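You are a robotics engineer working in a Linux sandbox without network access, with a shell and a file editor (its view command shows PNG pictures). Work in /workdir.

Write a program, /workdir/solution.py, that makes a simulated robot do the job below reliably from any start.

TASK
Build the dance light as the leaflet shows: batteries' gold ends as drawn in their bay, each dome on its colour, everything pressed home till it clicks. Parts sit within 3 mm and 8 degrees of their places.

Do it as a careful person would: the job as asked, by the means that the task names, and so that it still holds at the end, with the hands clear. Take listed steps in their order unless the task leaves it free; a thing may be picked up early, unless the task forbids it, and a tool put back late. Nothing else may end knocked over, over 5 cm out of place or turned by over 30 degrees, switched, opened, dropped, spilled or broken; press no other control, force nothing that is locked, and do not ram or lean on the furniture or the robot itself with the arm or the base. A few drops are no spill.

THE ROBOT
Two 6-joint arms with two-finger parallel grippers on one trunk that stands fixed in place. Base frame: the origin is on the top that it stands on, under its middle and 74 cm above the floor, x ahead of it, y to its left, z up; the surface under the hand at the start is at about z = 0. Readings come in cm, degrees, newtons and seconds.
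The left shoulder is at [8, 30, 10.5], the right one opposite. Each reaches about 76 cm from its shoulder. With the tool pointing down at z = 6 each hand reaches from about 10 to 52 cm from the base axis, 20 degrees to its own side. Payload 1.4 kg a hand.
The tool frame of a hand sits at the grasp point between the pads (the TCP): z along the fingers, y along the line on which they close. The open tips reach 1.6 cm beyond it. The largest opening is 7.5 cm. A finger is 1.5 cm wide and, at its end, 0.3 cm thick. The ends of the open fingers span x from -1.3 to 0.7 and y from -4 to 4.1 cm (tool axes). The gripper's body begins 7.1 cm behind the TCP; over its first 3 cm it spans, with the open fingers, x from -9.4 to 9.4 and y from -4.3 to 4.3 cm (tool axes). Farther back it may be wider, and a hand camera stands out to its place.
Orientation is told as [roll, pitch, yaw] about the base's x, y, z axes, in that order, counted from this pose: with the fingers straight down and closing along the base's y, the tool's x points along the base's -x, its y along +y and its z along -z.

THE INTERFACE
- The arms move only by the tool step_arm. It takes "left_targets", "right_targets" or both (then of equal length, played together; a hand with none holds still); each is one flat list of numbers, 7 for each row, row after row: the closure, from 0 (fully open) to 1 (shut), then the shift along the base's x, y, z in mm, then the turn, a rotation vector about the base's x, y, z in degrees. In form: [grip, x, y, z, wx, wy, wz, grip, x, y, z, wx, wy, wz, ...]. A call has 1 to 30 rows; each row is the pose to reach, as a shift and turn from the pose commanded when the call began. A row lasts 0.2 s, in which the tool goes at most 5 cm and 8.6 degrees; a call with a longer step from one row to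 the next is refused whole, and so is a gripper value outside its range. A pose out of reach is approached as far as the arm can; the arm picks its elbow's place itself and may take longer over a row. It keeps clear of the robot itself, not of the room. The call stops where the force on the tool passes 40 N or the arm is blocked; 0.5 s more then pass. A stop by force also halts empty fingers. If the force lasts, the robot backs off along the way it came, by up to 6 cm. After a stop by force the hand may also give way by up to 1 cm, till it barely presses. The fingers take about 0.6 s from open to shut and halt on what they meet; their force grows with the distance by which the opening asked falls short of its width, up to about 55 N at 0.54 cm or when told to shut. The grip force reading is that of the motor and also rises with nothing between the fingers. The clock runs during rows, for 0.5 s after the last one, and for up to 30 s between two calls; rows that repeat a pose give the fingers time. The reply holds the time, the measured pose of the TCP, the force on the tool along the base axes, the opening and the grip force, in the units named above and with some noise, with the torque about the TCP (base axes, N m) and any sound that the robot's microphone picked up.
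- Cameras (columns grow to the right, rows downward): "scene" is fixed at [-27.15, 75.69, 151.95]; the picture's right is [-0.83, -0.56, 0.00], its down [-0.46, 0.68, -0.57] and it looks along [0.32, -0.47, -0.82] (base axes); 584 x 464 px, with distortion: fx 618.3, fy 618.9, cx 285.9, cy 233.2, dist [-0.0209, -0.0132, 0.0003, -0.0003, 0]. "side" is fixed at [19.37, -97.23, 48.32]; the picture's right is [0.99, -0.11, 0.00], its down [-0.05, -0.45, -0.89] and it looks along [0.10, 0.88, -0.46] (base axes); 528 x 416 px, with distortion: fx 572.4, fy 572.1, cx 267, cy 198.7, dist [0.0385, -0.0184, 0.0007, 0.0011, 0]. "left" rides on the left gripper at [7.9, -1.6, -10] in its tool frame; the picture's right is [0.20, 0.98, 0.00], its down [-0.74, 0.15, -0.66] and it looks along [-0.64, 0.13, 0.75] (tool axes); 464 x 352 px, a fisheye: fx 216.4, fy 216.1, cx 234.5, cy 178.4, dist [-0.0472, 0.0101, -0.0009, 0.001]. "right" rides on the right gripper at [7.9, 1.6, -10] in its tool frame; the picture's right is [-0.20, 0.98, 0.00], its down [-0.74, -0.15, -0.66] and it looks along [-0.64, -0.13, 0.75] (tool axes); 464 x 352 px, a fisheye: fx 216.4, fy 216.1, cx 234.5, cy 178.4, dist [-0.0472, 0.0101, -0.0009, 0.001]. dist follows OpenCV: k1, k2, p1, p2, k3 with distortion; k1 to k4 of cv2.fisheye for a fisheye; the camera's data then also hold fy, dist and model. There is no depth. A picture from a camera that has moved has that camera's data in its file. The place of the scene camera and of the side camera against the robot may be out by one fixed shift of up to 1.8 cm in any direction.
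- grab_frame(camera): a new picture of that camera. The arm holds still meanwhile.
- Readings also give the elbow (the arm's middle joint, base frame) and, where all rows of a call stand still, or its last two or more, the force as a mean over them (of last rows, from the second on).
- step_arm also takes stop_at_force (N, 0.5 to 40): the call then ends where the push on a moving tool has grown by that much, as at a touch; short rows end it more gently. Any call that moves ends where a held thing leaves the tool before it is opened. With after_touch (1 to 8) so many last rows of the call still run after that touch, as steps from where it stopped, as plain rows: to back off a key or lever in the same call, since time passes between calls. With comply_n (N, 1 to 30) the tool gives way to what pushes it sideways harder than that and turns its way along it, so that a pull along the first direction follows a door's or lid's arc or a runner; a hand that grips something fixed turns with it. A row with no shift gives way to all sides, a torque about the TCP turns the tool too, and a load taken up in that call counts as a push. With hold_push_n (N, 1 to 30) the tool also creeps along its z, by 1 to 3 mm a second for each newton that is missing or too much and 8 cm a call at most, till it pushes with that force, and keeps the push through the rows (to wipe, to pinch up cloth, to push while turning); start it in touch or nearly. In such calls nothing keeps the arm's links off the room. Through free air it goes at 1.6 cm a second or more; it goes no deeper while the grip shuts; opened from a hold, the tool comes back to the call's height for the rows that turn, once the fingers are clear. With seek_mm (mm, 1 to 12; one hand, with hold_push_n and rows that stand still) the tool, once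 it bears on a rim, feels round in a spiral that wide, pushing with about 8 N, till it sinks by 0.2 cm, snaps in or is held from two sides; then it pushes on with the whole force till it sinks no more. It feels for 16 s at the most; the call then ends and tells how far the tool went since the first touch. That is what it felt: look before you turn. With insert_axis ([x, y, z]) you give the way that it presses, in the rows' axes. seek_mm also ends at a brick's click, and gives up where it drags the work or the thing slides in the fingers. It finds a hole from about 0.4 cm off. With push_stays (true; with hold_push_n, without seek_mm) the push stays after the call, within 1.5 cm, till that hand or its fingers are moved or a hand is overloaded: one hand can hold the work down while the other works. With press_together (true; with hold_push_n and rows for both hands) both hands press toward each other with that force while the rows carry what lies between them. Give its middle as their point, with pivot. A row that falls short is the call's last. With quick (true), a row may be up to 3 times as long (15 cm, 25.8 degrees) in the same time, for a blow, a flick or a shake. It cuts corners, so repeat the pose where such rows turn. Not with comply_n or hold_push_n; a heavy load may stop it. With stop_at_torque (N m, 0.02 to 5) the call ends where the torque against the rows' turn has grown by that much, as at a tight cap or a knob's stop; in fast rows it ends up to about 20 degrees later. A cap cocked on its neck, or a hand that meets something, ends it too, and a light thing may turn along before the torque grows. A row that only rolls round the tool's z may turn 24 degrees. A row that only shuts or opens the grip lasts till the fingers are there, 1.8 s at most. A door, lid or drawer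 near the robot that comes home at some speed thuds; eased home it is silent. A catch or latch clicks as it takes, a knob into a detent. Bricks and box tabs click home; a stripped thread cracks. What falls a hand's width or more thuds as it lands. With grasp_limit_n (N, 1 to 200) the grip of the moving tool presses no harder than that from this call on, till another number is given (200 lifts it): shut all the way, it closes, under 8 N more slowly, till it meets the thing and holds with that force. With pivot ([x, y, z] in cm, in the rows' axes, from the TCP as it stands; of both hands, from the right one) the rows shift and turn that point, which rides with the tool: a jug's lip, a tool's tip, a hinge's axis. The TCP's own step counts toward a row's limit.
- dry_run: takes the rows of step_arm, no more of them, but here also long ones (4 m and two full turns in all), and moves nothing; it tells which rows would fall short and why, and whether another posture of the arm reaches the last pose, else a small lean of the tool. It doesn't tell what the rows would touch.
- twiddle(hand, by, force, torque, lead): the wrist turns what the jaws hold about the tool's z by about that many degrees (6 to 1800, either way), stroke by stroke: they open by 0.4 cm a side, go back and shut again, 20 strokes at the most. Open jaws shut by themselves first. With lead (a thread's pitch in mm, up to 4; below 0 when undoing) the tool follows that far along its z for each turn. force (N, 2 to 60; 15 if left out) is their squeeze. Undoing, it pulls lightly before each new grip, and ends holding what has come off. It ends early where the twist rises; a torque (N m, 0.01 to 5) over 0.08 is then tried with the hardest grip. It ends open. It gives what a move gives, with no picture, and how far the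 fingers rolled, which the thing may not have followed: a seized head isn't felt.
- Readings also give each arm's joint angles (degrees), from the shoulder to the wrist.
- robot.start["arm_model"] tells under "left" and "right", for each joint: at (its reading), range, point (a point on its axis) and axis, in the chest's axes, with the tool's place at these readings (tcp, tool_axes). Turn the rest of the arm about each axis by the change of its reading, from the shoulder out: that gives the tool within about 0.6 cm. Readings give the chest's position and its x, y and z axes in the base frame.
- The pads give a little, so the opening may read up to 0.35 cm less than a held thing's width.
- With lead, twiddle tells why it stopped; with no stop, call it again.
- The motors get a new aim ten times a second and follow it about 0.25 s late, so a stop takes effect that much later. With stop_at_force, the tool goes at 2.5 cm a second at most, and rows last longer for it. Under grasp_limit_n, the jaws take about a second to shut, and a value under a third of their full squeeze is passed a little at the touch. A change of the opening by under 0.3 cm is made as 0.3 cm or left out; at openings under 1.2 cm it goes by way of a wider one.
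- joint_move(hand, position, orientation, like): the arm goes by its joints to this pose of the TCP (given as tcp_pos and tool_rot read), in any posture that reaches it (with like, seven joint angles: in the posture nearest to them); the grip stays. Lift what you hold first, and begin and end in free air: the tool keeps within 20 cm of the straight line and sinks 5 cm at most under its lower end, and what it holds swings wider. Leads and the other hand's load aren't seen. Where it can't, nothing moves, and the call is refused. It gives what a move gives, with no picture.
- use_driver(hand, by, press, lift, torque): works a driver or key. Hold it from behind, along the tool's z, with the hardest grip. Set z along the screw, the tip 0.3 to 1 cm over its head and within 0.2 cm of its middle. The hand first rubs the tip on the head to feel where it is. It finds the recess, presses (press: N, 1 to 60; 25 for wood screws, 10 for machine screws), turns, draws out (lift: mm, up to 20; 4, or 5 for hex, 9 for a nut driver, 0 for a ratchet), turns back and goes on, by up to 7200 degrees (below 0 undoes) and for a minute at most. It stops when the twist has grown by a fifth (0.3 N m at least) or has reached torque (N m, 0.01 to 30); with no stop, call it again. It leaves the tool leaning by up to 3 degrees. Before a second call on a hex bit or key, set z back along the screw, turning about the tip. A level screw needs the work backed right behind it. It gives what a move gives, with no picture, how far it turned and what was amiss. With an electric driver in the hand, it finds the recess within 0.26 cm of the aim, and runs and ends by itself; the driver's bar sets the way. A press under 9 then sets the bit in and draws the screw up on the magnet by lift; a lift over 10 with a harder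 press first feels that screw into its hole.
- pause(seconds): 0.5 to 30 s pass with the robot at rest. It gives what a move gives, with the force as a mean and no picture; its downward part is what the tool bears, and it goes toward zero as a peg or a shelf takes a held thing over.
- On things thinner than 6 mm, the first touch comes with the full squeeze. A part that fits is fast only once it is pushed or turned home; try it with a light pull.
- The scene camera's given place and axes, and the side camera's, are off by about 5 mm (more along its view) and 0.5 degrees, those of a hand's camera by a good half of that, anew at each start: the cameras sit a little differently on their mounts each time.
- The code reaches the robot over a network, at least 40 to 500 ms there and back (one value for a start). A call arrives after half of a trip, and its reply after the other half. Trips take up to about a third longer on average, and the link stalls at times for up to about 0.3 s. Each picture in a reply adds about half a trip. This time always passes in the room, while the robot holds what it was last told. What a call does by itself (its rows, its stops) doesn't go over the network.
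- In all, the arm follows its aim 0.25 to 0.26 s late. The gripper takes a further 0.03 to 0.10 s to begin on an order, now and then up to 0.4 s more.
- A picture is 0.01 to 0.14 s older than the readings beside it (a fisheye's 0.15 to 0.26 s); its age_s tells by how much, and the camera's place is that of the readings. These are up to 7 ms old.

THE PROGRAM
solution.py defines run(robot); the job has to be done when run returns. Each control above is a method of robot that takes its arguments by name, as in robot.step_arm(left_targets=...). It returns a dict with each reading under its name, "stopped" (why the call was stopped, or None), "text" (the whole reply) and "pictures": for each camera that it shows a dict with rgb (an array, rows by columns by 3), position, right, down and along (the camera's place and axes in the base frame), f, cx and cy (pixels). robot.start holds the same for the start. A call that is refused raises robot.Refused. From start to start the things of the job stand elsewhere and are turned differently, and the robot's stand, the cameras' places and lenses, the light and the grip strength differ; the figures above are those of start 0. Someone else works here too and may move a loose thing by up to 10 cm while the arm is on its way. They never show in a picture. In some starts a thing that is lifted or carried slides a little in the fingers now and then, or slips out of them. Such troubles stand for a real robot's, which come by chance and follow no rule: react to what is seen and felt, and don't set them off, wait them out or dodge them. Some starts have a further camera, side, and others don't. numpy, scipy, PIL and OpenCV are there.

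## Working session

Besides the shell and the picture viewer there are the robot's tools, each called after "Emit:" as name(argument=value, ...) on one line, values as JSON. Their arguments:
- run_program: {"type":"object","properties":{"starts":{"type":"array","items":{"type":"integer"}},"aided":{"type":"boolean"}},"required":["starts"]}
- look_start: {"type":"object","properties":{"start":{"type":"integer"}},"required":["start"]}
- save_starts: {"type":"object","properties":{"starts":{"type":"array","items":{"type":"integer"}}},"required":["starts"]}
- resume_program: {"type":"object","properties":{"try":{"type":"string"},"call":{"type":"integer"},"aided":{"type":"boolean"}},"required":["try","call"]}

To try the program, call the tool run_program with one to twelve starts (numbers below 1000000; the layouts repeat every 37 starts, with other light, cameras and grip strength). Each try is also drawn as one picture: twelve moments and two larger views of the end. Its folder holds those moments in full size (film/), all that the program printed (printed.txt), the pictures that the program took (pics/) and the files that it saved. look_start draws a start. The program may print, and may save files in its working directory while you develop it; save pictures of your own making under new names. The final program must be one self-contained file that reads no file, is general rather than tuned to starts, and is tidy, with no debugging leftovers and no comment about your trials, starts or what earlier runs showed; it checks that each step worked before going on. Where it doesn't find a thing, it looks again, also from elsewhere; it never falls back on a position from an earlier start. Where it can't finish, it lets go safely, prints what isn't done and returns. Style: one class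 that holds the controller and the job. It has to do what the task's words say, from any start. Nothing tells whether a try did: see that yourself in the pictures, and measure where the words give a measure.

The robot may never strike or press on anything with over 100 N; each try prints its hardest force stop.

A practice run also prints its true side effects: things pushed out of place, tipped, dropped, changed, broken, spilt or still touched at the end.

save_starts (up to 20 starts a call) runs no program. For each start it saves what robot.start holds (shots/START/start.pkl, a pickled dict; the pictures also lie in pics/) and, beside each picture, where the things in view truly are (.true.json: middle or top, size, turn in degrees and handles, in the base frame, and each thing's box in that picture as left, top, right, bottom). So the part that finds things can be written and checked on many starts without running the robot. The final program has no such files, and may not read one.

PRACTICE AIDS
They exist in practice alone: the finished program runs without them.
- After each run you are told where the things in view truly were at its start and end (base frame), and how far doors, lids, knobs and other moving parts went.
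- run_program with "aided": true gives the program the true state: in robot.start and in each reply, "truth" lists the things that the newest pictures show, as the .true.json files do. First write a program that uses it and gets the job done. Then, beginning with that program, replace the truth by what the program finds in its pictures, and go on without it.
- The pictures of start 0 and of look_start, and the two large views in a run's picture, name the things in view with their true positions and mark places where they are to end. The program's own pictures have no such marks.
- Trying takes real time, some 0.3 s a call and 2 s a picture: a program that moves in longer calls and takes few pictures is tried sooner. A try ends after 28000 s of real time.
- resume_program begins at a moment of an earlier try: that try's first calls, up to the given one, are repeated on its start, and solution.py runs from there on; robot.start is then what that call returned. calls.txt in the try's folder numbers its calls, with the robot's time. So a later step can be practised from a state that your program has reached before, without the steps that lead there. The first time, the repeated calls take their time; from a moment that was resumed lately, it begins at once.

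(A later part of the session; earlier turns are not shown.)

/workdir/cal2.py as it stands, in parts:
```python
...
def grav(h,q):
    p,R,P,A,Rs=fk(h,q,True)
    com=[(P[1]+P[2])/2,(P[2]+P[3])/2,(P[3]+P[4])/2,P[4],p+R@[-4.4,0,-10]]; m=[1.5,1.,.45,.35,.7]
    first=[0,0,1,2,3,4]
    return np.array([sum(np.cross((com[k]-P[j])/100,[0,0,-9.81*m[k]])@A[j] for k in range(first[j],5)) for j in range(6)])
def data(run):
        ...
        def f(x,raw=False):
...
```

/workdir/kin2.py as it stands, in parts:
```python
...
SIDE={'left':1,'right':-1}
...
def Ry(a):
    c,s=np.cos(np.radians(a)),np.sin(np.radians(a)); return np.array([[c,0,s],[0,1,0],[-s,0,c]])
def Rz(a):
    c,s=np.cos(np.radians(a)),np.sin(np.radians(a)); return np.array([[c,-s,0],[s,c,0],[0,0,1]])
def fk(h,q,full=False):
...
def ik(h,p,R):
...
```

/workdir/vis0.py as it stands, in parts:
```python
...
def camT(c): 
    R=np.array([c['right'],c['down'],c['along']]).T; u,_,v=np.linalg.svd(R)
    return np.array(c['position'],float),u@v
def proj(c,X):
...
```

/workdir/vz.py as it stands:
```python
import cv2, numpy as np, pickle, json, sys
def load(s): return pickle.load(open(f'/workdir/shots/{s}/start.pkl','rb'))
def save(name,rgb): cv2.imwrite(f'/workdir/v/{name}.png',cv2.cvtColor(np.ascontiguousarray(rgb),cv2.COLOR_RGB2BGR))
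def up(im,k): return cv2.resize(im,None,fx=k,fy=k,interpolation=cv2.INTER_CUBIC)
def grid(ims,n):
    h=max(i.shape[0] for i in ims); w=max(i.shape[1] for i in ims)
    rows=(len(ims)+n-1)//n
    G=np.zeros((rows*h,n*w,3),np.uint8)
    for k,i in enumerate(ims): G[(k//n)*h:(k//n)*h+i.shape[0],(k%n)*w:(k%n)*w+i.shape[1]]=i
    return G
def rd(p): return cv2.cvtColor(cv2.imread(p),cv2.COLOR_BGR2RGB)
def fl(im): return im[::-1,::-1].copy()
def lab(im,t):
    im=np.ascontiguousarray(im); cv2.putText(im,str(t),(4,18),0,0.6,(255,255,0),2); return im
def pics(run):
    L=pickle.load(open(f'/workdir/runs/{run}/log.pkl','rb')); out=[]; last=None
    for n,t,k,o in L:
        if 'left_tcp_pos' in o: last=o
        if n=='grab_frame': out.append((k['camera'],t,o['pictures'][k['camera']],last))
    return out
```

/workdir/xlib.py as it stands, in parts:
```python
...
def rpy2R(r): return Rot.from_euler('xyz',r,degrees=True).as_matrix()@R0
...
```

View /workdir/v/a.png

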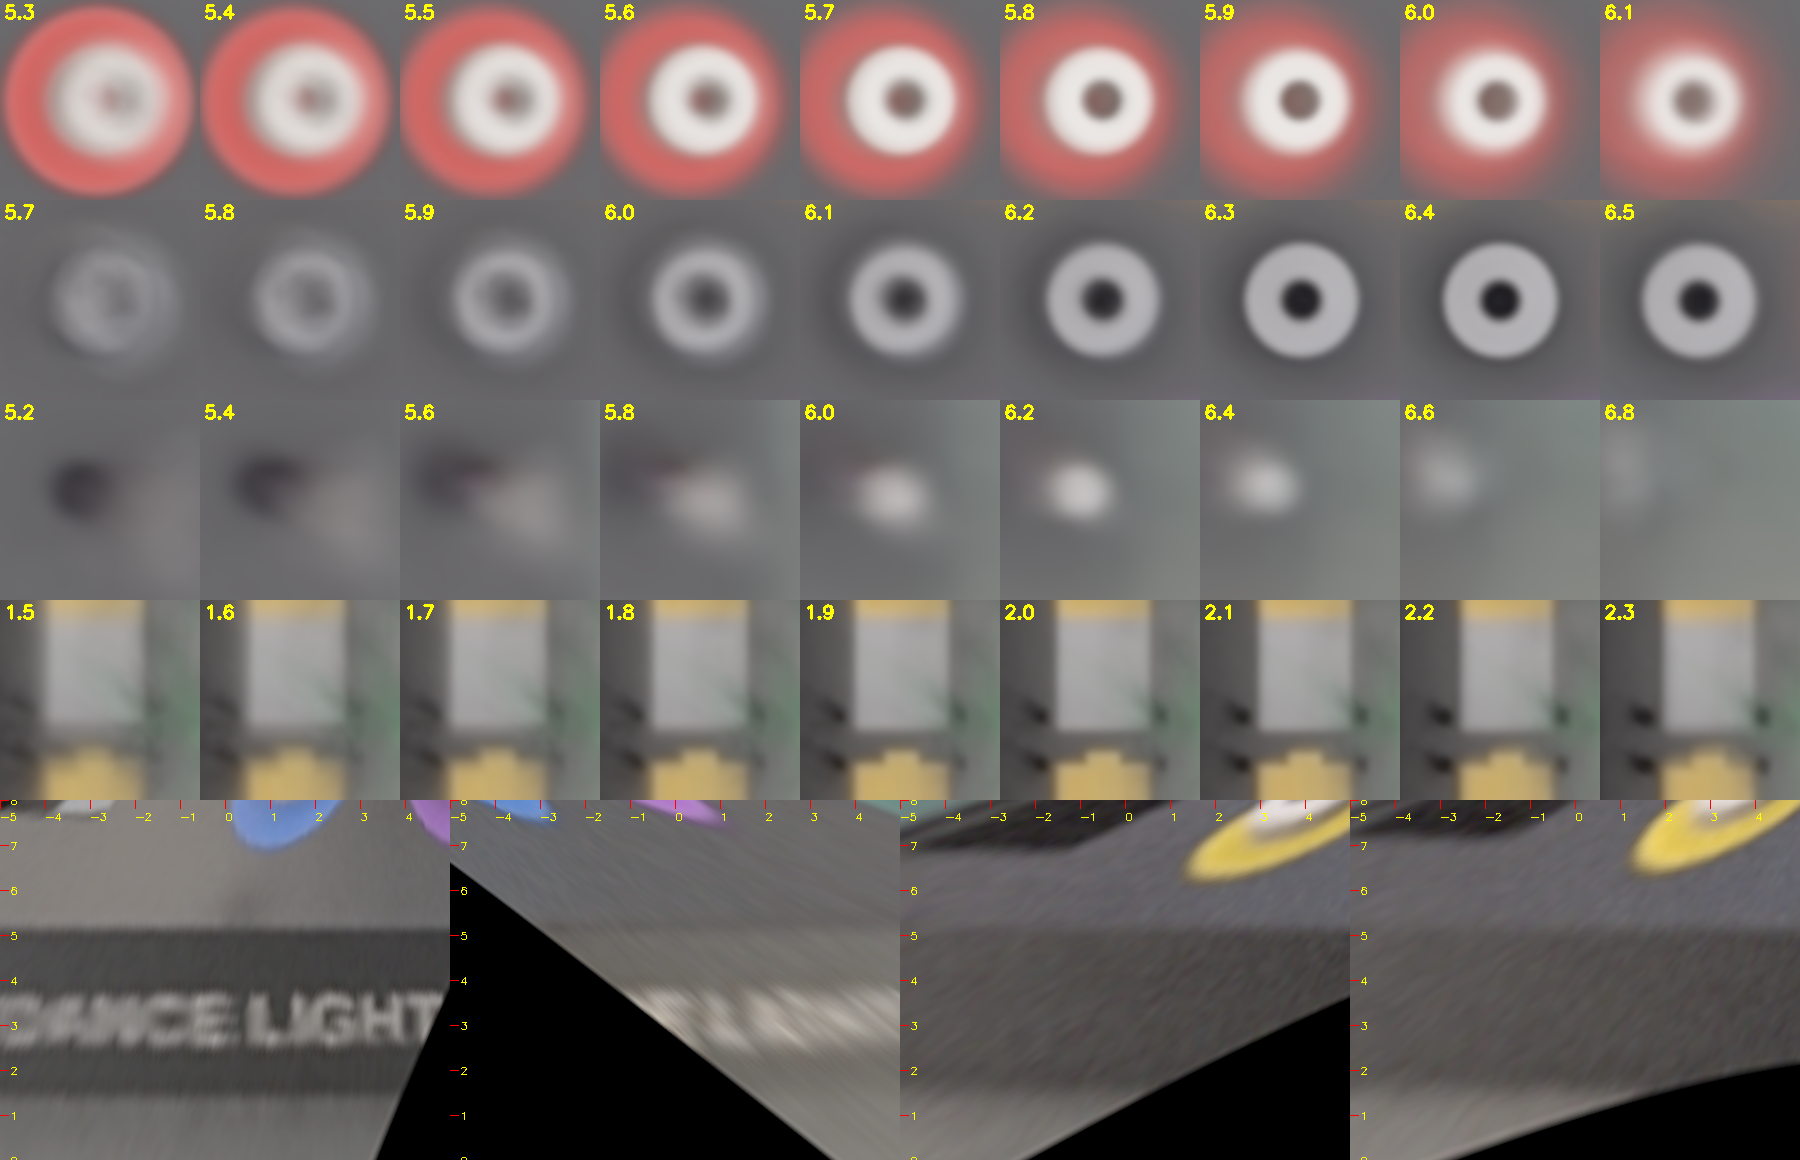

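```bash
cd /workdir
cat > t1.py <<'EOF'
import pickle, numpy as np
from kin2 import *
from xlib import rpy2R
np.set_printoptions(precision=2,suppress=True,linewidth=200)
for run in ('004_start1','004_start29'):
  L=pickle.load(open(f'runs/{run}/log.pkl','rb')); s=pickle.load(open('shots/'+run.split('start')[1]+'/start.pkl','rb'))
  h='left'; last=s; cp=np.array(s[h+'_tcp_pos']); cR=rpy2R(s[h+'_tool_rot']); E=[]; n=0
  for nm,t,k,o in L:
    if nm!='step_arm': continue
    if h+'_targets' in k:
        r=np.array(k[h+'_targets']).reshape(-1,7); cp=cp+r[-1,1:4]/10; cR=Rot.from_rotvec(r[-1,4:],degrees=True).as_matrix()@cR
        q=np.array(o[h+'_joint angles'])[[0,1,3,4,5,6]]; q0=np.array(last[h+'_joint angles'])[[0,1,3,4,5,6]]
        if 6<n<22: print(len(r),r[-1,1:4],'moved',10*(np.array(o[h+'_tcp_pos'])-last[h+'_tcp_pos']),'err',10*(o[h+'_tcp_pos']-cp),'qerr',q-ik(h,cp,cR),'dq',np.sign(q-q0).astype(int),'F',o[h+'_ft_force'])
        n+=1
    last=o
  print()
EOF
python3 t1.py
cat > cal3.py <<'EOF'
from vis0 import *; import pickle, sys
from cal2 import data,res,grav
from scipy.optimize import least_squares
np.set_printoptions(precision=2,suppress=True,linewidth=200)
def Rv(ax,a):
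    a=np.radians(a); c,s=np.cos(a),np.sin(a); R=np.zeros(a.shape+(3,3)); i,j=(ax+1)%3,(ax+2)%3
    R[...,ax,ax]=1; R[...,i,i]=c; R[...,j,j]=c; R[...,i,j]=-s; R[...,j,i]=s; return R
def fkv(s,q):
    R1=Rv(2,-s*q[:,0]); p=np.c_[6+0*s,30*s,10.5+0*s]+R1@[2,0,0]
    R2=R1@Rv(1,q[:,1]); p=p+R2@[0,0,26.4]; R3=R2@Rv(1,q[:,2]-90); p=p+R3@[24.5,0,6]
    R4=R3@Rv(1,q[:,3]); p=p+R4@[7.4,0,0]; R6=R4@Rv(2,s*(q[:,4]-90))@Rv(0,-s*q[:,5])
    return p+R6@[16.63,0,-4.4],R6@Ry(90)
def prep(run):
    Dt=data(run); g=lambda f:np.array([f(d) for d in Dt])
    return dict(s=g(lambda d:SIDE[d['h']]),q=g(lambda d:d['q']),g=g(lambda d:d['g']),d=g(lambda d:d['d']),Mp=g(lambda d:d['M'][0]),MR=g(lambda d:d['M'][1]),Tp=g(lambda d:d['T'][0])-[0,0,1.18],TR=g(lambda d:d['T'][1]),big=g(lambda d:d['tag']=='big'),Bp=Dt[0]['B'][0],BR=Dt[0]['B'][1])
def err(D,x):
    y=np.where(D['s'][:,None]>0,x[4:34],x[34:64])
    p,R=fkv(D['s'],D['q']+y[:,:6]+y[:,6:12]*D['g']+y[:,12:18]*D['d']+y[:,24:30]*np.tanh(D['g']/.1))
    pc=p+(R@(D['Mp']+y[:,18:21])[...,None])[...,0]; Rc=R@Rot.from_rotvec(y[:,21:24],degrees=True).as_matrix()@D['MR']
    BR=Rz(x[3])@D['BR']; pm=D['Bp']+x[:3]+D['Tp']@BR.T; dR=BR@D['TR']@Rc.transpose(0,2,1)
    return np.c_[pm+(dR@(p-pc)[...,None])[...,0]-p,Rot.from_matrix(dR).as_rotvec(degrees=True)]
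if __name__=='__main__':
  for run in res:
    D=prep(run)
    for nm,sb in (('free',[3,3,.01,3]),('fixed',[.03,.03,.01,.3])):
        sg=np.r_[sb,np.tile(np.r_[[1,1,1,2.5,2.5,2.5],[.3]*6,[.15]*6,[.3]*3,[.3]*3,[.15]*6],2)]
        r=least_squares(lambda x:np.r_[(err(D,x)/[.05,.05,.05,.15,.15,.15]).ravel(),x/sg],np.zeros(64)); x=r.x; E=err(D,x)
        print(run,nm,'rms',np.sqrt((E**2).mean(0)),'base',x[:4],'+-',np.sqrt(np.diag(np.linalg.inv(r.jac.T@r.jac)))[:4])
        for y in (x[4:34],x[34:]): print('    off',y[:6],'sag',y[6:12],'dir',y[12:18],'sgn',y[24:],'cam',y[18:24])
EOF
time python3 cal3.py
```

```text
4 [ 30.37  19.59 -23.68] moved [ 30.6  18.9 -22.4] err [-0.21  0.49  1.  ] qerr [ 0.17 -0.43  0.34 -0.18  0.4  -0.19] dq [-1  1 -1  1 -1  1] F [-2.0, 1.4, -0.6]
2 [4. 0. 0.] moved [ 3.6  0.4 -0.3] err [-0.61  0.89  0.7 ] qerr [ 0.22 -0.62  0.68 -0.44  0.42  0.27] dq [-1  1 -1  1  0  0] F [-2.0, 1.4, -1.1]
2 [-4.  0.  0.] moved [-0.7 -0.6  0. ] err [2.69 0.29 0.7 ] qerr [-0.13  0.07 -0.26 -0.18  0.4  -0.19] dq [ 1  0  0 -1  0  0] F [0.1, 0.5, 0.0]
2 [0. 4. 0.] moved [-1.6  2.8 -2.8] err [ 1.09 -0.91 -2.1 ] qerr [ 0.2   0.63 -0.38 -0.02  0.42  0.24] dq [-1 -1  1  0  0  0] F [1.3, -2.3, 0.9]
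2 [ 0. -4.  0.] moved [-0.4 -0.8  0.2] err [ 0.69  2.29 -1.9 ] qerr [-0.13  0.07  0.44 -0.08  0.4  -0.19] dq [ 1  1 -1  1  0  0] F [-0.8, 0.7, 0.2]
2 [0. 0. 4.] moved [ 0.4 -0.5  3.6] err [ 1.09  1.79 -2.3 ] qerr [-0.03 -0.    0.54 -0.42  0.4  -0.19] dq [ 1  0 -1  1  0  0] F [-0.6, 0.8, -1.4]
2 [ 0.  0. -4.] moved [ 0.5 -0.5 -0.2] err [1.59 1.29 1.5 ] qerr [-0.13  0.07 -0.36  0.32  0.4  -0.19] dq [-1  0  1 -1  0  0] F [0.0, -0.8, 0.0]
10 [11.    6.27 -2.67] moved [ 9.4  3.7 -5.6] err [-0.01 -1.28 -1.43] qerr [ 0.26  0.65 -0.59  0.47  0.04 -0.4 ] dq [-1  0  1 -1 -1  1] F [1.5, -0.3, 0.7]
14 [-55.16  35.81  -3.34] moved [-54.5  36.2  -1. ] err [ 0.65 -0.89  0.91] qerr [-0.21  0.59 -0.68  0.37 -0.5  -0.45] dq [ 1 -1  1 -1  1  1] F [0.9, 0.4, 0.8]
12 [-8.09 -7.93 23.22] moved [-8.8 -8.  22.6] err [-0.06 -0.96  0.29] qerr [-0.1   0.45 -0.42  0.28 -0.47  0.28] dq [ 1 -1  1 -1  1 -1] F [2.0, -0.9, 1.3]
8 [ 23.4  -24.29  -0.02] moved [ 24.  -21.9  -1.9] err [ 0.53  1.43 -1.59] qerr [ 0.04 -0.45  0.9  -0.67  0.31 -0.59] dq [-1  1 -1  1 -1  1] F [-1.0, 1.0, -1.7]
7 [ 12.31 -22.88 -20.99] moved [ 11.2 -23.1 -19.6] err [-0.58  1.21 -0.2 ] qerr [-0.26 -0.55  0.59 -0.37 -0.45  0.48] dq [ 1  1 -1  1  1 -1] F [-0.6, 1.6, -1.0]
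6 [ -1.15 -17.56  -8.43] moved [ -0.9 -17.4  -6.6] err [-0.33  1.37  1.63] qerr [ 0.2  -0.72  0.77 -0.33  0.48 -0.39] dq [-1  1 -1  1 -1  1] F [-2.6, 1.9, -1.9]
8 [23.19 42.48 14.46] moved [24.2 40.9 11.3] err [ 0.67 -0.2  -1.53] qerr [ 0.25  1.   -1.    0.85  0.59 -0.52] dq [-1 -1  1 -1 -1  1] F [1.8, -1.1, 0.1]
2 [4. 0. 0.] moved [2.  1.9 0. ] err [-1.33  1.7  -1.53] qerr [ 0.2   0.45 -0.19  0.7   0.58 -0.07] dq [-1  1  0  0 -1  0] F [-0.3, 0.0, -0.3]

8 [-59.87   9.59  25.42] moved [-59.7   7.9  27.5] err [-0.01 -1.12 -2.83] qerr [-0.09  0.85 -0.61  0.66 -0.39 -0.16] dq [ 1 -1  1 -1  1  1] F [0.5, -1.4, 1.3]
2 [4. 0. 0.] moved [2.  0.6 0. ] err [-2.01 -0.52 -2.83] qerr [ 0.2   0.75 -0.55  0.79 -0.04  0.4 ] dq [-1  0  0 -1  0 -1] F [0.2, -1.5, 0.9]
2 [-4.  0.  0.] moved [-1.8 -0.9  0.4] err [ 0.19 -1.42 -2.43] qerr [-0.19  0.85 -0.61  0.46 -0.39 -0.06] dq [1 0 0 0 0 1] F [0.5, -1.3, -0.6]
2 [0. 4. 0.] moved [-0.6  4.6  0. ] err [-0.41 -0.82 -2.43] qerr [-0.06  0.72 -0.54  0.58 -0.32  0.07] dq [ 0 -1  1  0  0  0] F [-1.1, -1.6, 0.5]
2 [ 0. -4.  0.] moved [-0.3 -0.3 -0.1] err [-0.71  2.88 -2.53] qerr [-0.09 -0.15  0.39  0.46 -0.39 -0.06] dq [1 0 0 0 0 0] F [0.5, 0.8, -0.9]
2 [0. 0. 4.] moved [ 0.5 -1.7  3.9] err [-0.21  1.18 -2.63] qerr [-0.09 -0.09  0.44 -0.15 -0.39 -0.06] dq [ 0  0 -1  1  0  0] F [1.1, 0.6, -2.0]
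2 [ 0.  0. -4.] moved [-0.1 -0.6  0.1] err [-0.31  0.58  1.47] qerr [-0.09 -0.15 -0.41  0.56 -0.39 -0.06] dq [ 0  0  0 -1  0  0] F [0.0, 0.6, 0.3]
11 [ 44.84  35.34 -20.83] moved [ 44.1  33.8 -23.6] err [-1.05 -0.96 -1.3 ] qerr [ 0.41  0.67 -0.59  0.63  0.53  0.43] dq [-1 -1  1 -1 -1 -1] F [0.7, -1.5, 0.9]
5 [ 17.24 -10.91  15.34] moved [18.1 -8.7 16. ] err [-0.19  1.24 -0.65] qerr [-0.33 -0.54  0.97 -0.78 -0.61 -0.45] dq [ 1  1 -1  1  1  1] F [-1.5, 1.1, -1.6]
5 [  6.54  23.   -21.57] moved [  6.   21.2 -21.9] err [-0.73 -0.56 -0.98] qerr [ 0.17  0.48 -0.42  0.5   0.3   0.62] dq [-1 -1  1 -1 -1 -1] F [0.7, -1.5, 0.1]
10 [-29.05   0.24   3.43] moved [-27.6   1.3   3. ] err [ 0.71  0.5  -1.41] qerr [-0.3   0.42 -0.3   0.48 -0.35 -0.39] dq [ 1 -1  1 -1  1  1] F [1.3, -0.7, 0.5]
7 [ 7.57 -7.64 26.4 ] moved [ 6.  -7.1 26. ] err [-0.86  1.04 -1.81] qerr [-0.17 -0.53  1.09 -0.83 -0.48 -0.23] dq [ 1  1 -1  1  1  1] F [0.0, 2.0, -1.2]
8 [  2.47 -28.08  -1.16] moved [  1.1 -27.8   0.1] err [-2.22  1.31 -0.54] qerr [ 0.44 -0.67  0.94 -0.51  0.75  0.57] dq [-1  1 -1  1 -1 -1] F [-1.7, 2.0, -1.1]
8 [ 39.    13.46 -27.36] moved [ 38.3  11.4 -24.9] err [-2.92 -0.74  1.92] qerr [ 0.41 -0.85  0.73 -0.5  -0.14 -0.46] dq [-1  1 -1  1  1  1] F [-1.7, 0.7, -0.9]
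2 [4. 0. 0.] moved [ 4.2 -0.6 -0.3] err [-2.72 -1.34  1.62] qerr [ 0.44 -0.73  0.66 -0.5  -0.07 -0.04] dq [-1  1 -1  1  0  0] F [-1.5, 1.4, -0.7]

004_start1 free rms [0.05 0.04 0.06 0.17 0.16 0.17] base [ 0.66 -0.2  -0.   -0.12] +- [0.03 0.04 0.01 0.06]
    off [-0.47 -0.28 -2.34 -1.52 -2.5  -2.8 ] sag [-0.    0.08  0.4   0.01  0.    0.  ] dir [-0.15 -0.01  0.    0.01 -0.13 -0.03] sgn [ 0.    0.   -0.05  0.11  0.13  0.  ] cam [ 0.24  0.17 -0.29 -0.18 -0.06 -0.01]
    off [ 0.46  1.1  -1.1  -0.45  2.73 -0.53] sag [-0.    0.    0.08 -0.15  0.02 -0.  ] dir [-0.18 -0.06 -0.02  0.04 -0.05  0.01] sgn [ 0.    0.02 -0.02 -0.    0.1   0.  ] cam [-0.26  0.14 -0.23 -0.51 -0.21 -0.04]
004_start1 fixed rms [0.05 0.04 0.07 0.2  0.18 0.18] base [ 0.32 -0.06 -0.   -0.07] +- [0.02 0.02 0.01 0.05]
    off [-0.22 -1.34  1.08 -1.7  -2.5  -2.54] sag [ 0.    0.11 -0.09  0.61  0.1   0.  ] dir [-0.13 -0.02 -0.01  0.   -0.1  -0.04] sgn [0.   0.06 0.02 0.06 0.22 0.  ] cam [ 0.21  0.18 -0.29 -0.28 -0.12 -0.01]
    off [ 1.02  1.02 -0.71 -0.54  2.9  -0.1 ] sag [ 0.    0.    0.04 -0.12  0.04 -0.  ] dir [-0.18 -0.08 -0.04  0.03 -0.06  0.02] sgn [ 0.    0.02 -0.02 -0.02  0.07  0.  ] cam [-0.28  0.1  -0.26 -0.46 -0.19 -0.03]
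004_start16 free rms [0.04 0.04 0.05 0.15 0.13 0.18] base [ 0.57 -0.57 -0.   -0.15] +- [0.03 0.04 0.01 0.07]
    off [ 0.34  0.11 -0.76 -2.26 -0.88  1.76] sag [-0.    0.01  0.2  -0.21 -0.08  0.  ] dir [-0.14  0.02 -0.   -0.   -0.09 -0.03] sgn [-0.    0.   -0.02 -0.   -0.01 -0.  ] cam [ 0.14  0.22 -0.25 -0.47 -0.05 -0.08]
    off [-0.04  0.21 -1.39 -0.29  2.49 -5.56] sag [-0.    0.01  0.3  -0.28 -0.02  0.  ] dir [-0.17  0.04  0.08  0.08 -0.05 -0.04] sgn [-0.    0.   -0.03  0.09 -0.04  0.  ] cam [-0.42  0.12 -0.02  0.33  0.04 -0.12]
004_start16 fixed rms [0.05 0.06 0.06 0.17 0.16 0.18] base [ 0.27 -0.21  0.    0.03] +- [0.02 0.02 0.01 0.05]
    off [ 0.36 -1.    3.3  -2.69 -0.78  1.94] sag [-0.    0.04 -0.33  0.08  0.09 -0.  ] dir [-0.1   0.04 -0.02 -0.03 -0.07 -0.05] sgn [-0.   -0.02  0.07  0.09  0.06  0.  ] cam [ 0.1   0.23 -0.29 -0.48 -0.11 -0.08]
    off [ 0.61  0.44 -2.2  -0.19  2.53 -5.16] sag [-0.    0.01  0.41 -0.38 -0.   -0.  ] dir [-0.18  0.07  0.11  0.1  -0.06 -0.03] sgn [ 0.    0.01 -0.05  0.09 -0.05  0.  ] cam [-0.44  0.1  -0.04  0.46  0.1  -0.11]
004_start29 free rms [0.04 0.04 0.05 0.14 0.13 0.21] base [-0.82 -0.1  -0.   -0.6 ] +- [0.03 0.04 0.01 0.05]
    off [ 1.13  0.1  -0.76  0.99  1.9  -1.01] sag [ 0.    0.06  0.27 -0.28 -0.03 -0.  ] dir [-0.13 -0.12 -0.    0.03  0.06  0.04] sgn [ 0.    0.   -0.02  0.07  0.16 -0.  ] cam [-0.15 -0.21  0.13 -0.44  0.18  0.06]
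    off [-0.68 -0.21 -0.66  2.91  0.48 -0.99] sag [ 0.    0.05  0.23 -0.25 -0.12  0.  ] dir [-0.12 -0.03  0.02 -0.01 -0.05 -0.01] sgn [ 0.   -0.   -0.01  0.21  0.1   0.  ] cam [-0.25  0.12  0.21 -0.32 -0.27 -0.05]
004_start29 fixed rms [0.05 0.05 0.06 0.19 0.14 0.22] base [-0.45 -0.01 -0.01 -0.45] +- [0.02 0.02 0.01 0.05]
    off [ 0.56  0.39 -1.84  1.08  1.83 -1.37] sag [-0.    0.04  0.42 -0.37 -0.08 -0.  ] dir [-0.14 -0.1   0.01  0.03  0.08  0.03] sgn [-0.    0.01 -0.04  0.05  0.17  0.  ] cam [-0.14 -0.21  0.16 -0.34  0.2   0.06]
    off [-1.11  0.61 -2.67  3.16  0.4  -1.49] sag [ 0.    0.01  0.45 -0.32 -0.26 -0.  ] dir [-0.13  0.03  0.06  0.06 -0.05 -0.03] sgn [-0.    0.01 -0.06  0.21  0.06  0.  ] cam [-0.18  0.13  0.33 -0.49 -0.28 -0.06]
real	0m5.531s
user	0m8.137s
sys	0m0.332s
```

```bash
cd /workdir; cat > t2.py <<'EOF'
import pickle, numpy as np
from kin2 import *
from xlib import rpy2R
from cal2 import grav
np.set_printoptions(precision=2,suppress=True,linewidth=200)
for run in ('004_start1','004_start16','004_start29'):
  L=pickle.load(open(f'runs/{run}/log.pkl','rb')); s=pickle.load(open('shots/'+run.split('start')[1]+'/start.pkl','rb'))
  for h in ('left','right'):
    last=s; cp=np.array(s[h+'_tcp_pos']); cR=rpy2R(s[h+'_tool_rot']); E=[];T=[];Dq=[];G=[]
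    for nm,t,k,o in L:
        if nm!='step_arm': continue
        if h+'_targets' in k:
            r=np.array(k[h+'_targets']).reshape(-1,7); cp=cp+r[-1,1:4]/10; cR=Rot.from_rotvec(r[-1,4:],degrees=True).as_matrix()@cR
            q=ik(h,np.array(o[h+'_tcp_pos']),rpy2R(o[h+'_tool_rot'])); q0=np.array(last[h+'_joint angles'])[[0,1,3,4,5,6]]
            p,R,P,A,_=fk(h,q,True); tau=np.cross(A,(p-P)/100)@o[h+'_ft_force']+A@o[h+'_torque']
            E.append(ik(h,cp,cR)-q);T.append(tau);Dq.append(q-q0);G.append(grav(h,q))
        last=o
    E,T,Dq,G=map(np.array,(E,T,Dq,G)); out=[]
    for j in range(6):
        k=np.polyfit(np.radians(E[:,j]),T[:,j],1); m=np.abs(Dq[:,j])>2
        X=np.c_[np.sign(Dq[m,j]),np.ones(m.sum())]; c=np.linalg.lstsq(X,E[m,j],rcond=None)[0]
        out.append([k[0],k[1],np.std(T[:,j]-np.polyval(k,np.radians(E[:,j]))),c[0],c[1],np.std(E[m,j]-X@c)])
    out=np.array(out).T; print(run,h,'K',out[0],'tau0',out[1],'noise',out[2],'\n      band',out[3],'mean',out[4],'sd',out[5])
EOF
python3 t2.py
cat > cal4.py <<'EOF'
from cal3 import *
def fk2(s,q,L):
    R1=Rv(2,-s*q[:,0]); p=np.c_[6+0*s,30*s,10.5+0*s]+R1@[2,0,0]
    m=lambda R,v:(R@v[...,None])[...,0]
    R2=R1@Rv(1,q[:,1]); p=p+m(R2,L[:,:1]*[0,0,1]+[0,0,26.4]); R3=R2@Rv(1,q[:,2]-90); p=p+m(R3,L[:,1:2]*[1,0,0]+[24.5,0,6])
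    R4=R3@Rv(1,q[:,3]); p=p+m(R4,L[:,2:3]*[1,0,0]+[7.4,0,0]); R6=R4@Rv(2,s*(q[:,4]-90))@Rv(0,-s*q[:,5])
    return p+R6@[16.63,0,-4.4],R6@Ry(90)
N=39
def err(D,x):
    y=np.where(D['s'][:,None]>0,x[5:5+N],x[5+N:])
    p,R=fk2(D['s'],D['q']+y[:,:6]+y[:,6:12]*D['g']+y[:,12:18]*D['d']+y[:,24:30]*np.tanh(D['g']/.1),y[:,36:39])
    Rb=Rot.from_rotvec(y[:,33:36],degrees=True).as_matrix(); o=np.c_[6+0*D['s'],30*D['s'],0*D['s']]
    p=(Rb@(p-o)[...,None])[...,0]+o+y[:,30:33]; R=Rb@R
    pc=p+(R@(D['Mp']+y[:,18:21])[...,None])[...,0]; Rc=R@Rot.from_rotvec(y[:,21:24],degrees=True).as_matrix()@D['MR']
    C=np.array([2.8,0,4.02]); BR=Rz(x[3])@D['BR']; pm=D['Bp']+x[:3]+(C+(D['Tp']-C)*(1+x[4]/100))@BR.T; dR=BR@D['TR']@Rc.transpose(0,2,1)
    return np.c_[pm+(dR@(p-pc)[...,None])[...,0]-p,Rot.from_matrix(dR).as_rotvec(degrees=True)]
for run in res:
    D=prep(run)
    for nm,sb,mt,mr,ln in (('kit free',[3,3,.01,3,.001],1e-4,1e-4,1e-4),('mount xyz',[.03,.03,.01,.3,.001],.5,1e-4,1e-4),('mount 6',[.03,.03,.01,.3,.001],.5,.5,1e-4),('links',[.03,.03,.01,.3,.001],1e-4,1e-4,.3),('all',[.03,.03,.01,.3,1],.5,.5,.3)):
        sg=np.r_[sb,np.tile(np.r_[[1,1,1,2.5,2.5,2.5],[.2]*6,[.15]*6,[.3]*3,[.3]*3,[.15]*6,[mt]*3,mr,mr,1e-4,[ln]*3],2)]
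        r=least_squares(lambda x:np.r_[(err(D,x*sg)/[.05,.05,.05,.15,.15,.15]).ravel(),x],np.zeros(len(sg))); x=r.x*sg; E=err(D,x)
        print(run,nm,'cost %.0f'%r.cost,'rms',np.sqrt((E**2).mean(0)),'base',x[:5],'L',x[35:44],'R',x[35+N:])
EOF
python3 cal4.py
```

```text
004_start1 left K [-20.06  16.9  -45.06  27.32   0.28  -3.44] tau0 [-0.02  0.1   0.07  0.06  0.01  0.  ] noise [0.15 0.2  0.32 0.3  0.09 0.05] 
      band [0.25 0.52 0.58 0.48 0.51 0.43] mean [-0.02  0.02  0.02 -0.04 -0.   -0.  ] sd [0.17 0.22 0.25 0.21 0.2  0.16]
004_start1 right K [ -8.76  15.27 -55.47  44.72  -2.81  -0.83] tau0 [ 0.02  0.12 -0.01  0.05 -0.01 -0.02] noise [0.23 0.26 0.37 0.33 0.09 0.06] 
      band [0.32 0.73 0.63 0.58 0.51 0.38] mean [ 0.01 -0.   -0.07 -0.01  0.05  0.03] sd [0.14 0.16 0.33 0.23 0.19 0.13]
004_start16 left K [ -8.19  16.34 -44.99  30.23   0.13  -0.38] tau0 [ 0.01  0.09  0.09  0.14 -0.01  0.  ] noise [0.2  0.31 0.36 0.33 0.08 0.05] 
      band [0.14 0.59 0.79 0.54 0.38 0.33] mean [ 0.17  0.04  0.02 -0.15  0.11  0.02] sd [0.31 0.33 0.36 0.28 0.22 0.19]
004_start16 right K [-17.67  17.61 -43.53  37.84   0.65  -2.64] tau0 [-0.01  0.05 -0.07  0.    0.01 -0.  ] noise [0.21 0.29 0.4  0.33 0.12 0.06] 
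      band [0.28 0.84 0.82 0.66 0.46 0.58] mean [-0.01  0.03 -0.1   0.01  0.06  0.01] sd [0.24 0.26 0.43 0.3  0.21 0.16]
004_start29 left K [-28.28  21.6  -53.92  34.78   3.82  -2.9 ] tau0 [ 0.01  0.09  0.06  0.19 -0.01 -0.02] noise [0.22 0.23 0.31 0.29 0.11 0.06] 
      band [0.29 0.62 0.67 0.59 0.44 0.51] mean [-0.06  0.07 -0.09 -0.08 -0.   -0.08] sd [0.13 0.21 0.21 0.22 0.18 0.11]
004_start29 right K [-14.09  17.27 -54.62  27.36   1.15  -4.33] tau0 [-0.03  0.09 -0.    0.07 -0.   -0.  ] noise [0.24 0.21 0.32 0.31 0.11 0.06] 
      band [0.19 0.58 0.55 0.54 0.44 0.37] mean [ 0.03  0.06 -0.11 -0.01  0.03 -0.03] sd [0.13 0.28 0.32 0.25 0.16 0.15]
004_start1 kit free cost 315 rms [0.05 0.04 0.06 0.17 0.16 0.17] base [ 0.66 -0.2  -0.   -0.11  0.  ] L [ 0. -0.  0.  0. -0.  0.  0.  0. -0.] R [-0.  0.  0. -0. -0. -0.  0.  0. -0.]
004_start1 mount xyz cost 271 rms [0.04 0.04 0.06 0.16 0.15 0.16] base [ 0. -0.  0. -0.  0.] L [-0.67 -0.06  0.04  0.   -0.    0.    0.   -0.   -0.  ] R [-0.59  0.63 -0.2  -0.   -0.    0.   -0.   -0.   -0.  ]
004_start1 mount 6 cost 140 rms [0.03 0.03 0.02 0.14 0.13 0.07] base [ 0.   -0.    0.   -0.11 -0.  ] L [-0.46  0.15  0.05  0.3  -0.34  0.    0.   -0.   -0.  ] R [-0.01  0.36 -0.27 -0.19 -1.14  0.   -0.    0.   -0.  ]
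004_start1 links cost 414 rms [0.05 0.04 0.07 0.19 0.18 0.17] base [0.32 0.01 0.   0.01 0.  ] L [-0.   -0.   -0.    0.   -0.    0.   -0.08 -0.26 -0.26] R [-0.    0.    0.   -0.   -0.    0.   -0.11  0.1  -0.52]
004_start1 all cost 129 rms [0.03 0.03 0.02 0.13 0.12 0.06] base [ 0.   -0.    0.   -0.1  -0.11] L [-0.47  0.16 -0.09  0.24 -0.41  0.    0.02 -0.04 -0.35] R [-0.04  0.34 -0.36 -0.15 -1.14  0.   -0.1   0.04 -0.31]
004_start16 kit free cost 259 rms [0.04 0.04 0.05 0.15 0.13 0.18] base [ 0.57 -0.57 -0.   -0.15  0.  ] L [-0. -0.  0.  0. -0. -0.  0.  0. -0.] R [ 0.  0.  0. -0. -0.  0.  0.  0. -0.]
004_start16 mount xyz cost 243 rms [0.04 0.04 0.05 0.14 0.12 0.18] base [ 0.   -0.    0.    0.11  0.  ] L [-0.68  0.3  -0.04  0.   -0.   -0.    0.    0.   -0.  ] R [-0.4   0.75 -0.24 -0.   -0.    0.   -0.   -0.   -0.  ]
004_start16 mount 6 cost 116 rms [0.03 0.03 0.02 0.12 0.11 0.06] base [ 0.   -0.    0.    0.08 -0.  ] L [-0.35  0.46 -0.04  0.14 -0.76 -0.    0.    0.   -0.  ] R [ 0.15  0.62 -0.43 -0.41 -0.96  0.    0.    0.   -0.  ]
004_start16 links cost 356 rms [0.05 0.05 0.06 0.16 0.16 0.18] base [ 0.22 -0.06  0.    0.18 -0.  ] L [-0.   -0.   -0.    0.   -0.   -0.   -0.24 -0.33  0.1 ] R [-0.    0.    0.   -0.   -0.    0.   -0.02  0.23 -0.25]
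004_start16 all cost 113 rms [0.03 0.03 0.02 0.12 0.11 0.06] base [ 0.   -0.    0.    0.08 -0.4 ] L [-0.36  0.51 -0.17  0.12 -0.79 -0.    0.03  0.06 -0.09] R [ 0.18  0.62 -0.55 -0.42 -0.98 -0.   -0.06 -0.02 -0.21]
004_start29 kit free cost 290 rms [0.04 0.04 0.05 0.14 0.13 0.21] base [-0.82 -0.1  -0.   -0.6   0.  ] L [-0. -0.  0.  0. -0. -0.  0.  0. -0.] R [ 0.  0. -0. -0. -0. -0.  0.  0. -0.]
004_start29 mount xyz cost 279 rms [0.04 0.04 0.05 0.14 0.14 0.21] base [-0.01  0.    0.   -0.07  0.  ] L [ 0.55 -0.2   0.02  0.   -0.   -0.   -0.   -0.    0.  ] R [ 1.18  0.12 -0.31 -0.   -0.   -0.   -0.   -0.    0.  ]
004_start29 mount 6 cost 115 rms [0.04 0.03 0.02 0.12 0.09 0.07] base [-0.01 -0.    0.   -0.01 -0.  ] L [ 0.99 -0.   -0.03  0.24 -1.12 -0.    0.    0.   -0.  ] R [ 1.42  0.11 -0.29  0.21 -0.6  -0.    0.    0.   -0.  ]
004_start29 links cost 441 rms [0.04 0.05 0.06 0.17 0.18 0.22] base [-0.37  0.02 -0.   -0.42  0.  ] L [ 0.    0.    0.    0.   -0.   -0.   -0.04  0.25 -0.19] R [ 0.   -0.    0.    0.   -0.   -0.    0.32  0.4   0.19]
004_start29 all cost 113 rms [0.03 0.03 0.02 0.12 0.09 0.07] base [-0.01 -0.    0.   -0.01 -0.06] L [ 0.93  0.11 -0.05  0.23 -1.13 -0.    0.06  0.12 -0.03] R [ 1.37  0.03 -0.29  0.21 -0.62  0.    0.05  0.08 -0.03]
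```

```bash
cd /workdir
python3 -c "
from vz import *; from vis0 import *
ims=[]
for s in [1,3,4,7,9,10,13,14,15,16,19,22,24,28,30,35,36,33]:
    c=load(s)['pictures']['scene']; T=camT(c); k=3
    X,Y=np.meshgrid(np.arange(85,-5,-1/k),np.arange(85,-75,-1/k),indexing='ij')
    u=proj(c,(np.stack([X,Y,0*X],-1)-T[0])@T[1]); im=cv2.remap(c['rgb'],u.astype(np.float32),None,cv2.INTER_LINEAR)
    for x in range(0,81,10):
        for y in range(-70,81,10): cv2.circle(im,((85-y)*k,(85-x)*k),1 if (x%50 or y%50) else 3,(255,0,0),-1)
    ims.append(lab(im,s))
save('a',grid(ims[:16],4))
"
```

```text
(no output)
```

View /workdir/v/a.png

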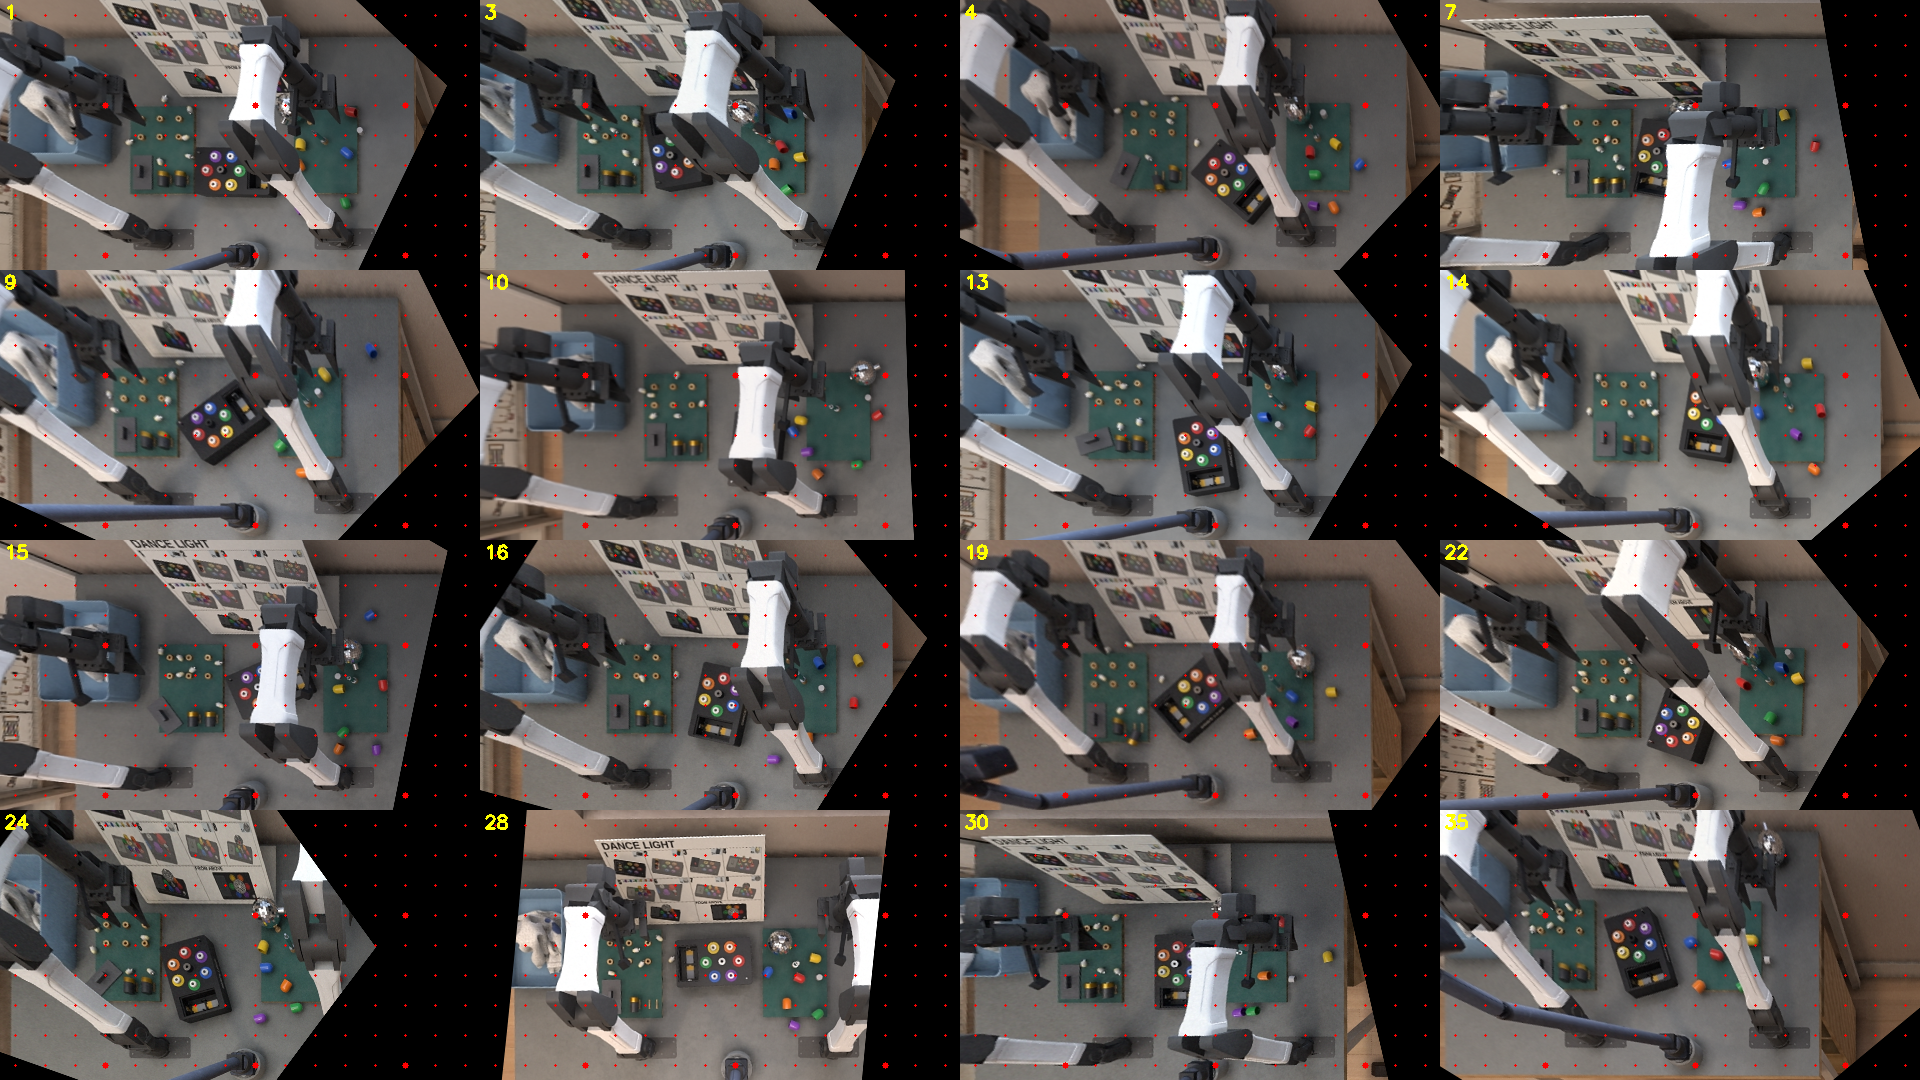

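```bash
cd /workdir
cat > cal5.py <<'EOF'
exec(open('cal4.py').read().split('for run in res:')[0])
for run in res:
    D=prep(run)
    for w in (.03,.08,.15,.3,.6):
        d=np.zeros(6); prev=None
        for i in range(len(D['q'])):
            if i==0 or D['s'][i]!=D['s'][i-1]: prev=np.array([-15,-15,70,70,90,0.]); d=np.zeros(6)
            d=np.clip(d+(D['q'][i]-prev)/w,-1,1); prev=D['q'][i]; D['d'][i]=d
        sg=np.r_[[.03,.03,.01,.3,.001],np.tile(np.r_[[1,1,1,2.5,2.5,2.5],[.2]*6,[.15]*6,[.3]*3,[.3]*3,[.15]*6,[.7]*3,.7,.7,1e-4,[1e-4]*3],2)]
        r=least_squares(lambda x:np.r_[(err(D,x*sg)/[.03,.03,.03,.1,.1,.07]).ravel(),x],np.zeros(len(sg))); x=r.x*sg; E=err(D,x)
        print(run,w,'cost %.0f'%r.cost,'big',np.sqrt((E[D['big']]**2).mean(0)),'small',np.sqrt((E[~D['big']]**2).mean(0)))
        if w==.15:
            for y in (x[5:5+N],x[5+N:]): print('    off',y[:6],'sag',y[7:11],'dir',y[12:18],'sgn',y[27:29],'cam',y[18:24],'mt',y[30:35])
EOF
python3 cal5.py
```

```text
004_start1 0.03 cost 411 big [0.04 0.04 0.03 0.17 0.16 0.07] small [0.04 0.04 0.02 0.11 0.08 0.07]
004_start1 0.08 cost 370 big [0.04 0.04 0.03 0.17 0.16 0.07] small [0.04 0.03 0.02 0.1  0.08 0.05]
004_start1 0.15 cost 307 big [0.03 0.03 0.03 0.17 0.15 0.07] small [0.02 0.02 0.02 0.1  0.08 0.03]
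    off [-0.61 -0.83 -0.12 -1.71 -2.92 -2.81] sag [0.1  0.1  0.33 0.02] dir [-0.15 -0.04 -0.02 -0.01 -0.09 -0.03] sgn [0.01 0.2 ] cam [ 0.21  0.21 -0.3  -0.18 -0.1  -0.01] mt [-0.45  0.14  0.05  0.3  -0.34]
    off [ 0.54  0.03 -0.09 -0.38  1.87 -0.02] sag [ 0.08  0.02 -0.    0.03] dir [-0.17 -0.03 -0.01  0.02 -0.05 -0.05] sgn [0.11 0.15] cam [-0.26  0.03 -0.23 -0.47 -0.24 -0.01] mt [-0.01  0.38 -0.22 -0.16 -1.13]
004_start1 0.3 cost 336 big [0.03 0.03 0.03 0.17 0.16 0.07] small [0.03 0.03 0.02 0.09 0.08 0.05]
004_start1 0.6 cost 388 big [0.03 0.03 0.03 0.17 0.16 0.07] small [0.05 0.04 0.02 0.09 0.08 0.07]
004_start16 0.03 cost 328 big [0.04 0.03 0.02 0.15 0.13 0.07] small [0.04 0.04 0.01 0.07 0.08 0.07]
004_start16 0.08 cost 263 big [0.03 0.03 0.02 0.15 0.13 0.06] small [0.03 0.03 0.01 0.06 0.08 0.05]
004_start16 0.15 cost 231 big [0.03 0.03 0.02 0.15 0.13 0.06] small [0.03 0.02 0.01 0.06 0.07 0.03]
    off [ 0.17 -0.22  0.66 -2.37 -1.39  2.11] sag [ 0.05  0.01  0.05 -0.01] dir [-0.13 -0.02 -0.   -0.01 -0.05 -0.03] sgn [-0.   0.1] cam [ 0.13  0.3  -0.19 -0.47 -0.07 -0.1 ] mt [-0.33  0.49  0.01  0.19 -0.74]
    off [ 0.01 -0.78  0.31  0.33  1.57 -5.29] sag [0.08 0.04 0.09 0.07] dir [-0.15 -0.03 -0.    0.01 -0.03 -0.05] sgn [0.1  0.12] cam [-0.44  0.06 -0.06  0.32 -0.12 -0.11] mt [ 0.19  0.68 -0.5  -0.29 -1.12]
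004_start16 0.3 cost 278 big [0.03 0.03 0.02 0.15 0.13 0.06] small [0.04 0.04 0.01 0.06 0.07 0.06]
004_start16 0.6 cost 384 big [0.04 0.04 0.02 0.15 0.13 0.08] small [0.05 0.05 0.01 0.07 0.08 0.08]
004_start29 0.03 cost 263 big [0.04 0.03 0.02 0.13 0.12 0.06] small [0.04 0.02 0.02 0.08 0.05 0.06]
004_start29 0.08 cost 238 big [0.03 0.03 0.02 0.14 0.12 0.06] small [0.03 0.02 0.01 0.08 0.04 0.04]
004_start29 0.15 cost 218 big [0.03 0.03 0.02 0.14 0.12 0.06] small [0.02 0.01 0.01 0.08 0.04 0.03]
    off [ 0.68  0.17  0.64  0.93  1.06 -0.41] sag [0.06 0.05 0.06 0.05] dir [-0.15 -0.03  0.03  0.04 -0.07 -0.05] sgn [0.11 0.11] cam [-0.15 -0.07  0.19 -0.5   0.19  0.03] mt [ 1.02 -0.03 -0.04  0.2  -1.17]
    off [-0.13 -0.45  0.21  3.37  0.18 -0.91] sag [ 0.09  0.07  0.08 -0.01] dir [-0.13 -0.04 -0.01 -0.01 -0.05 -0.03] sgn [0.22 0.2 ] cam [-0.28  0.09  0.18 -0.33 -0.36 -0.05] mt [ 1.46  0.12 -0.33  0.25 -0.62]
004_start29 0.3 cost 270 big [0.04 0.03 0.02 0.13 0.12 0.06] small [0.03 0.03 0.02 0.08 0.04 0.06]
004_start29 0.6 cost 312 big [0.04 0.03 0.02 0.13 0.12 0.06] small [0.05 0.04 0.02 0.08 0.05 0.08]
```

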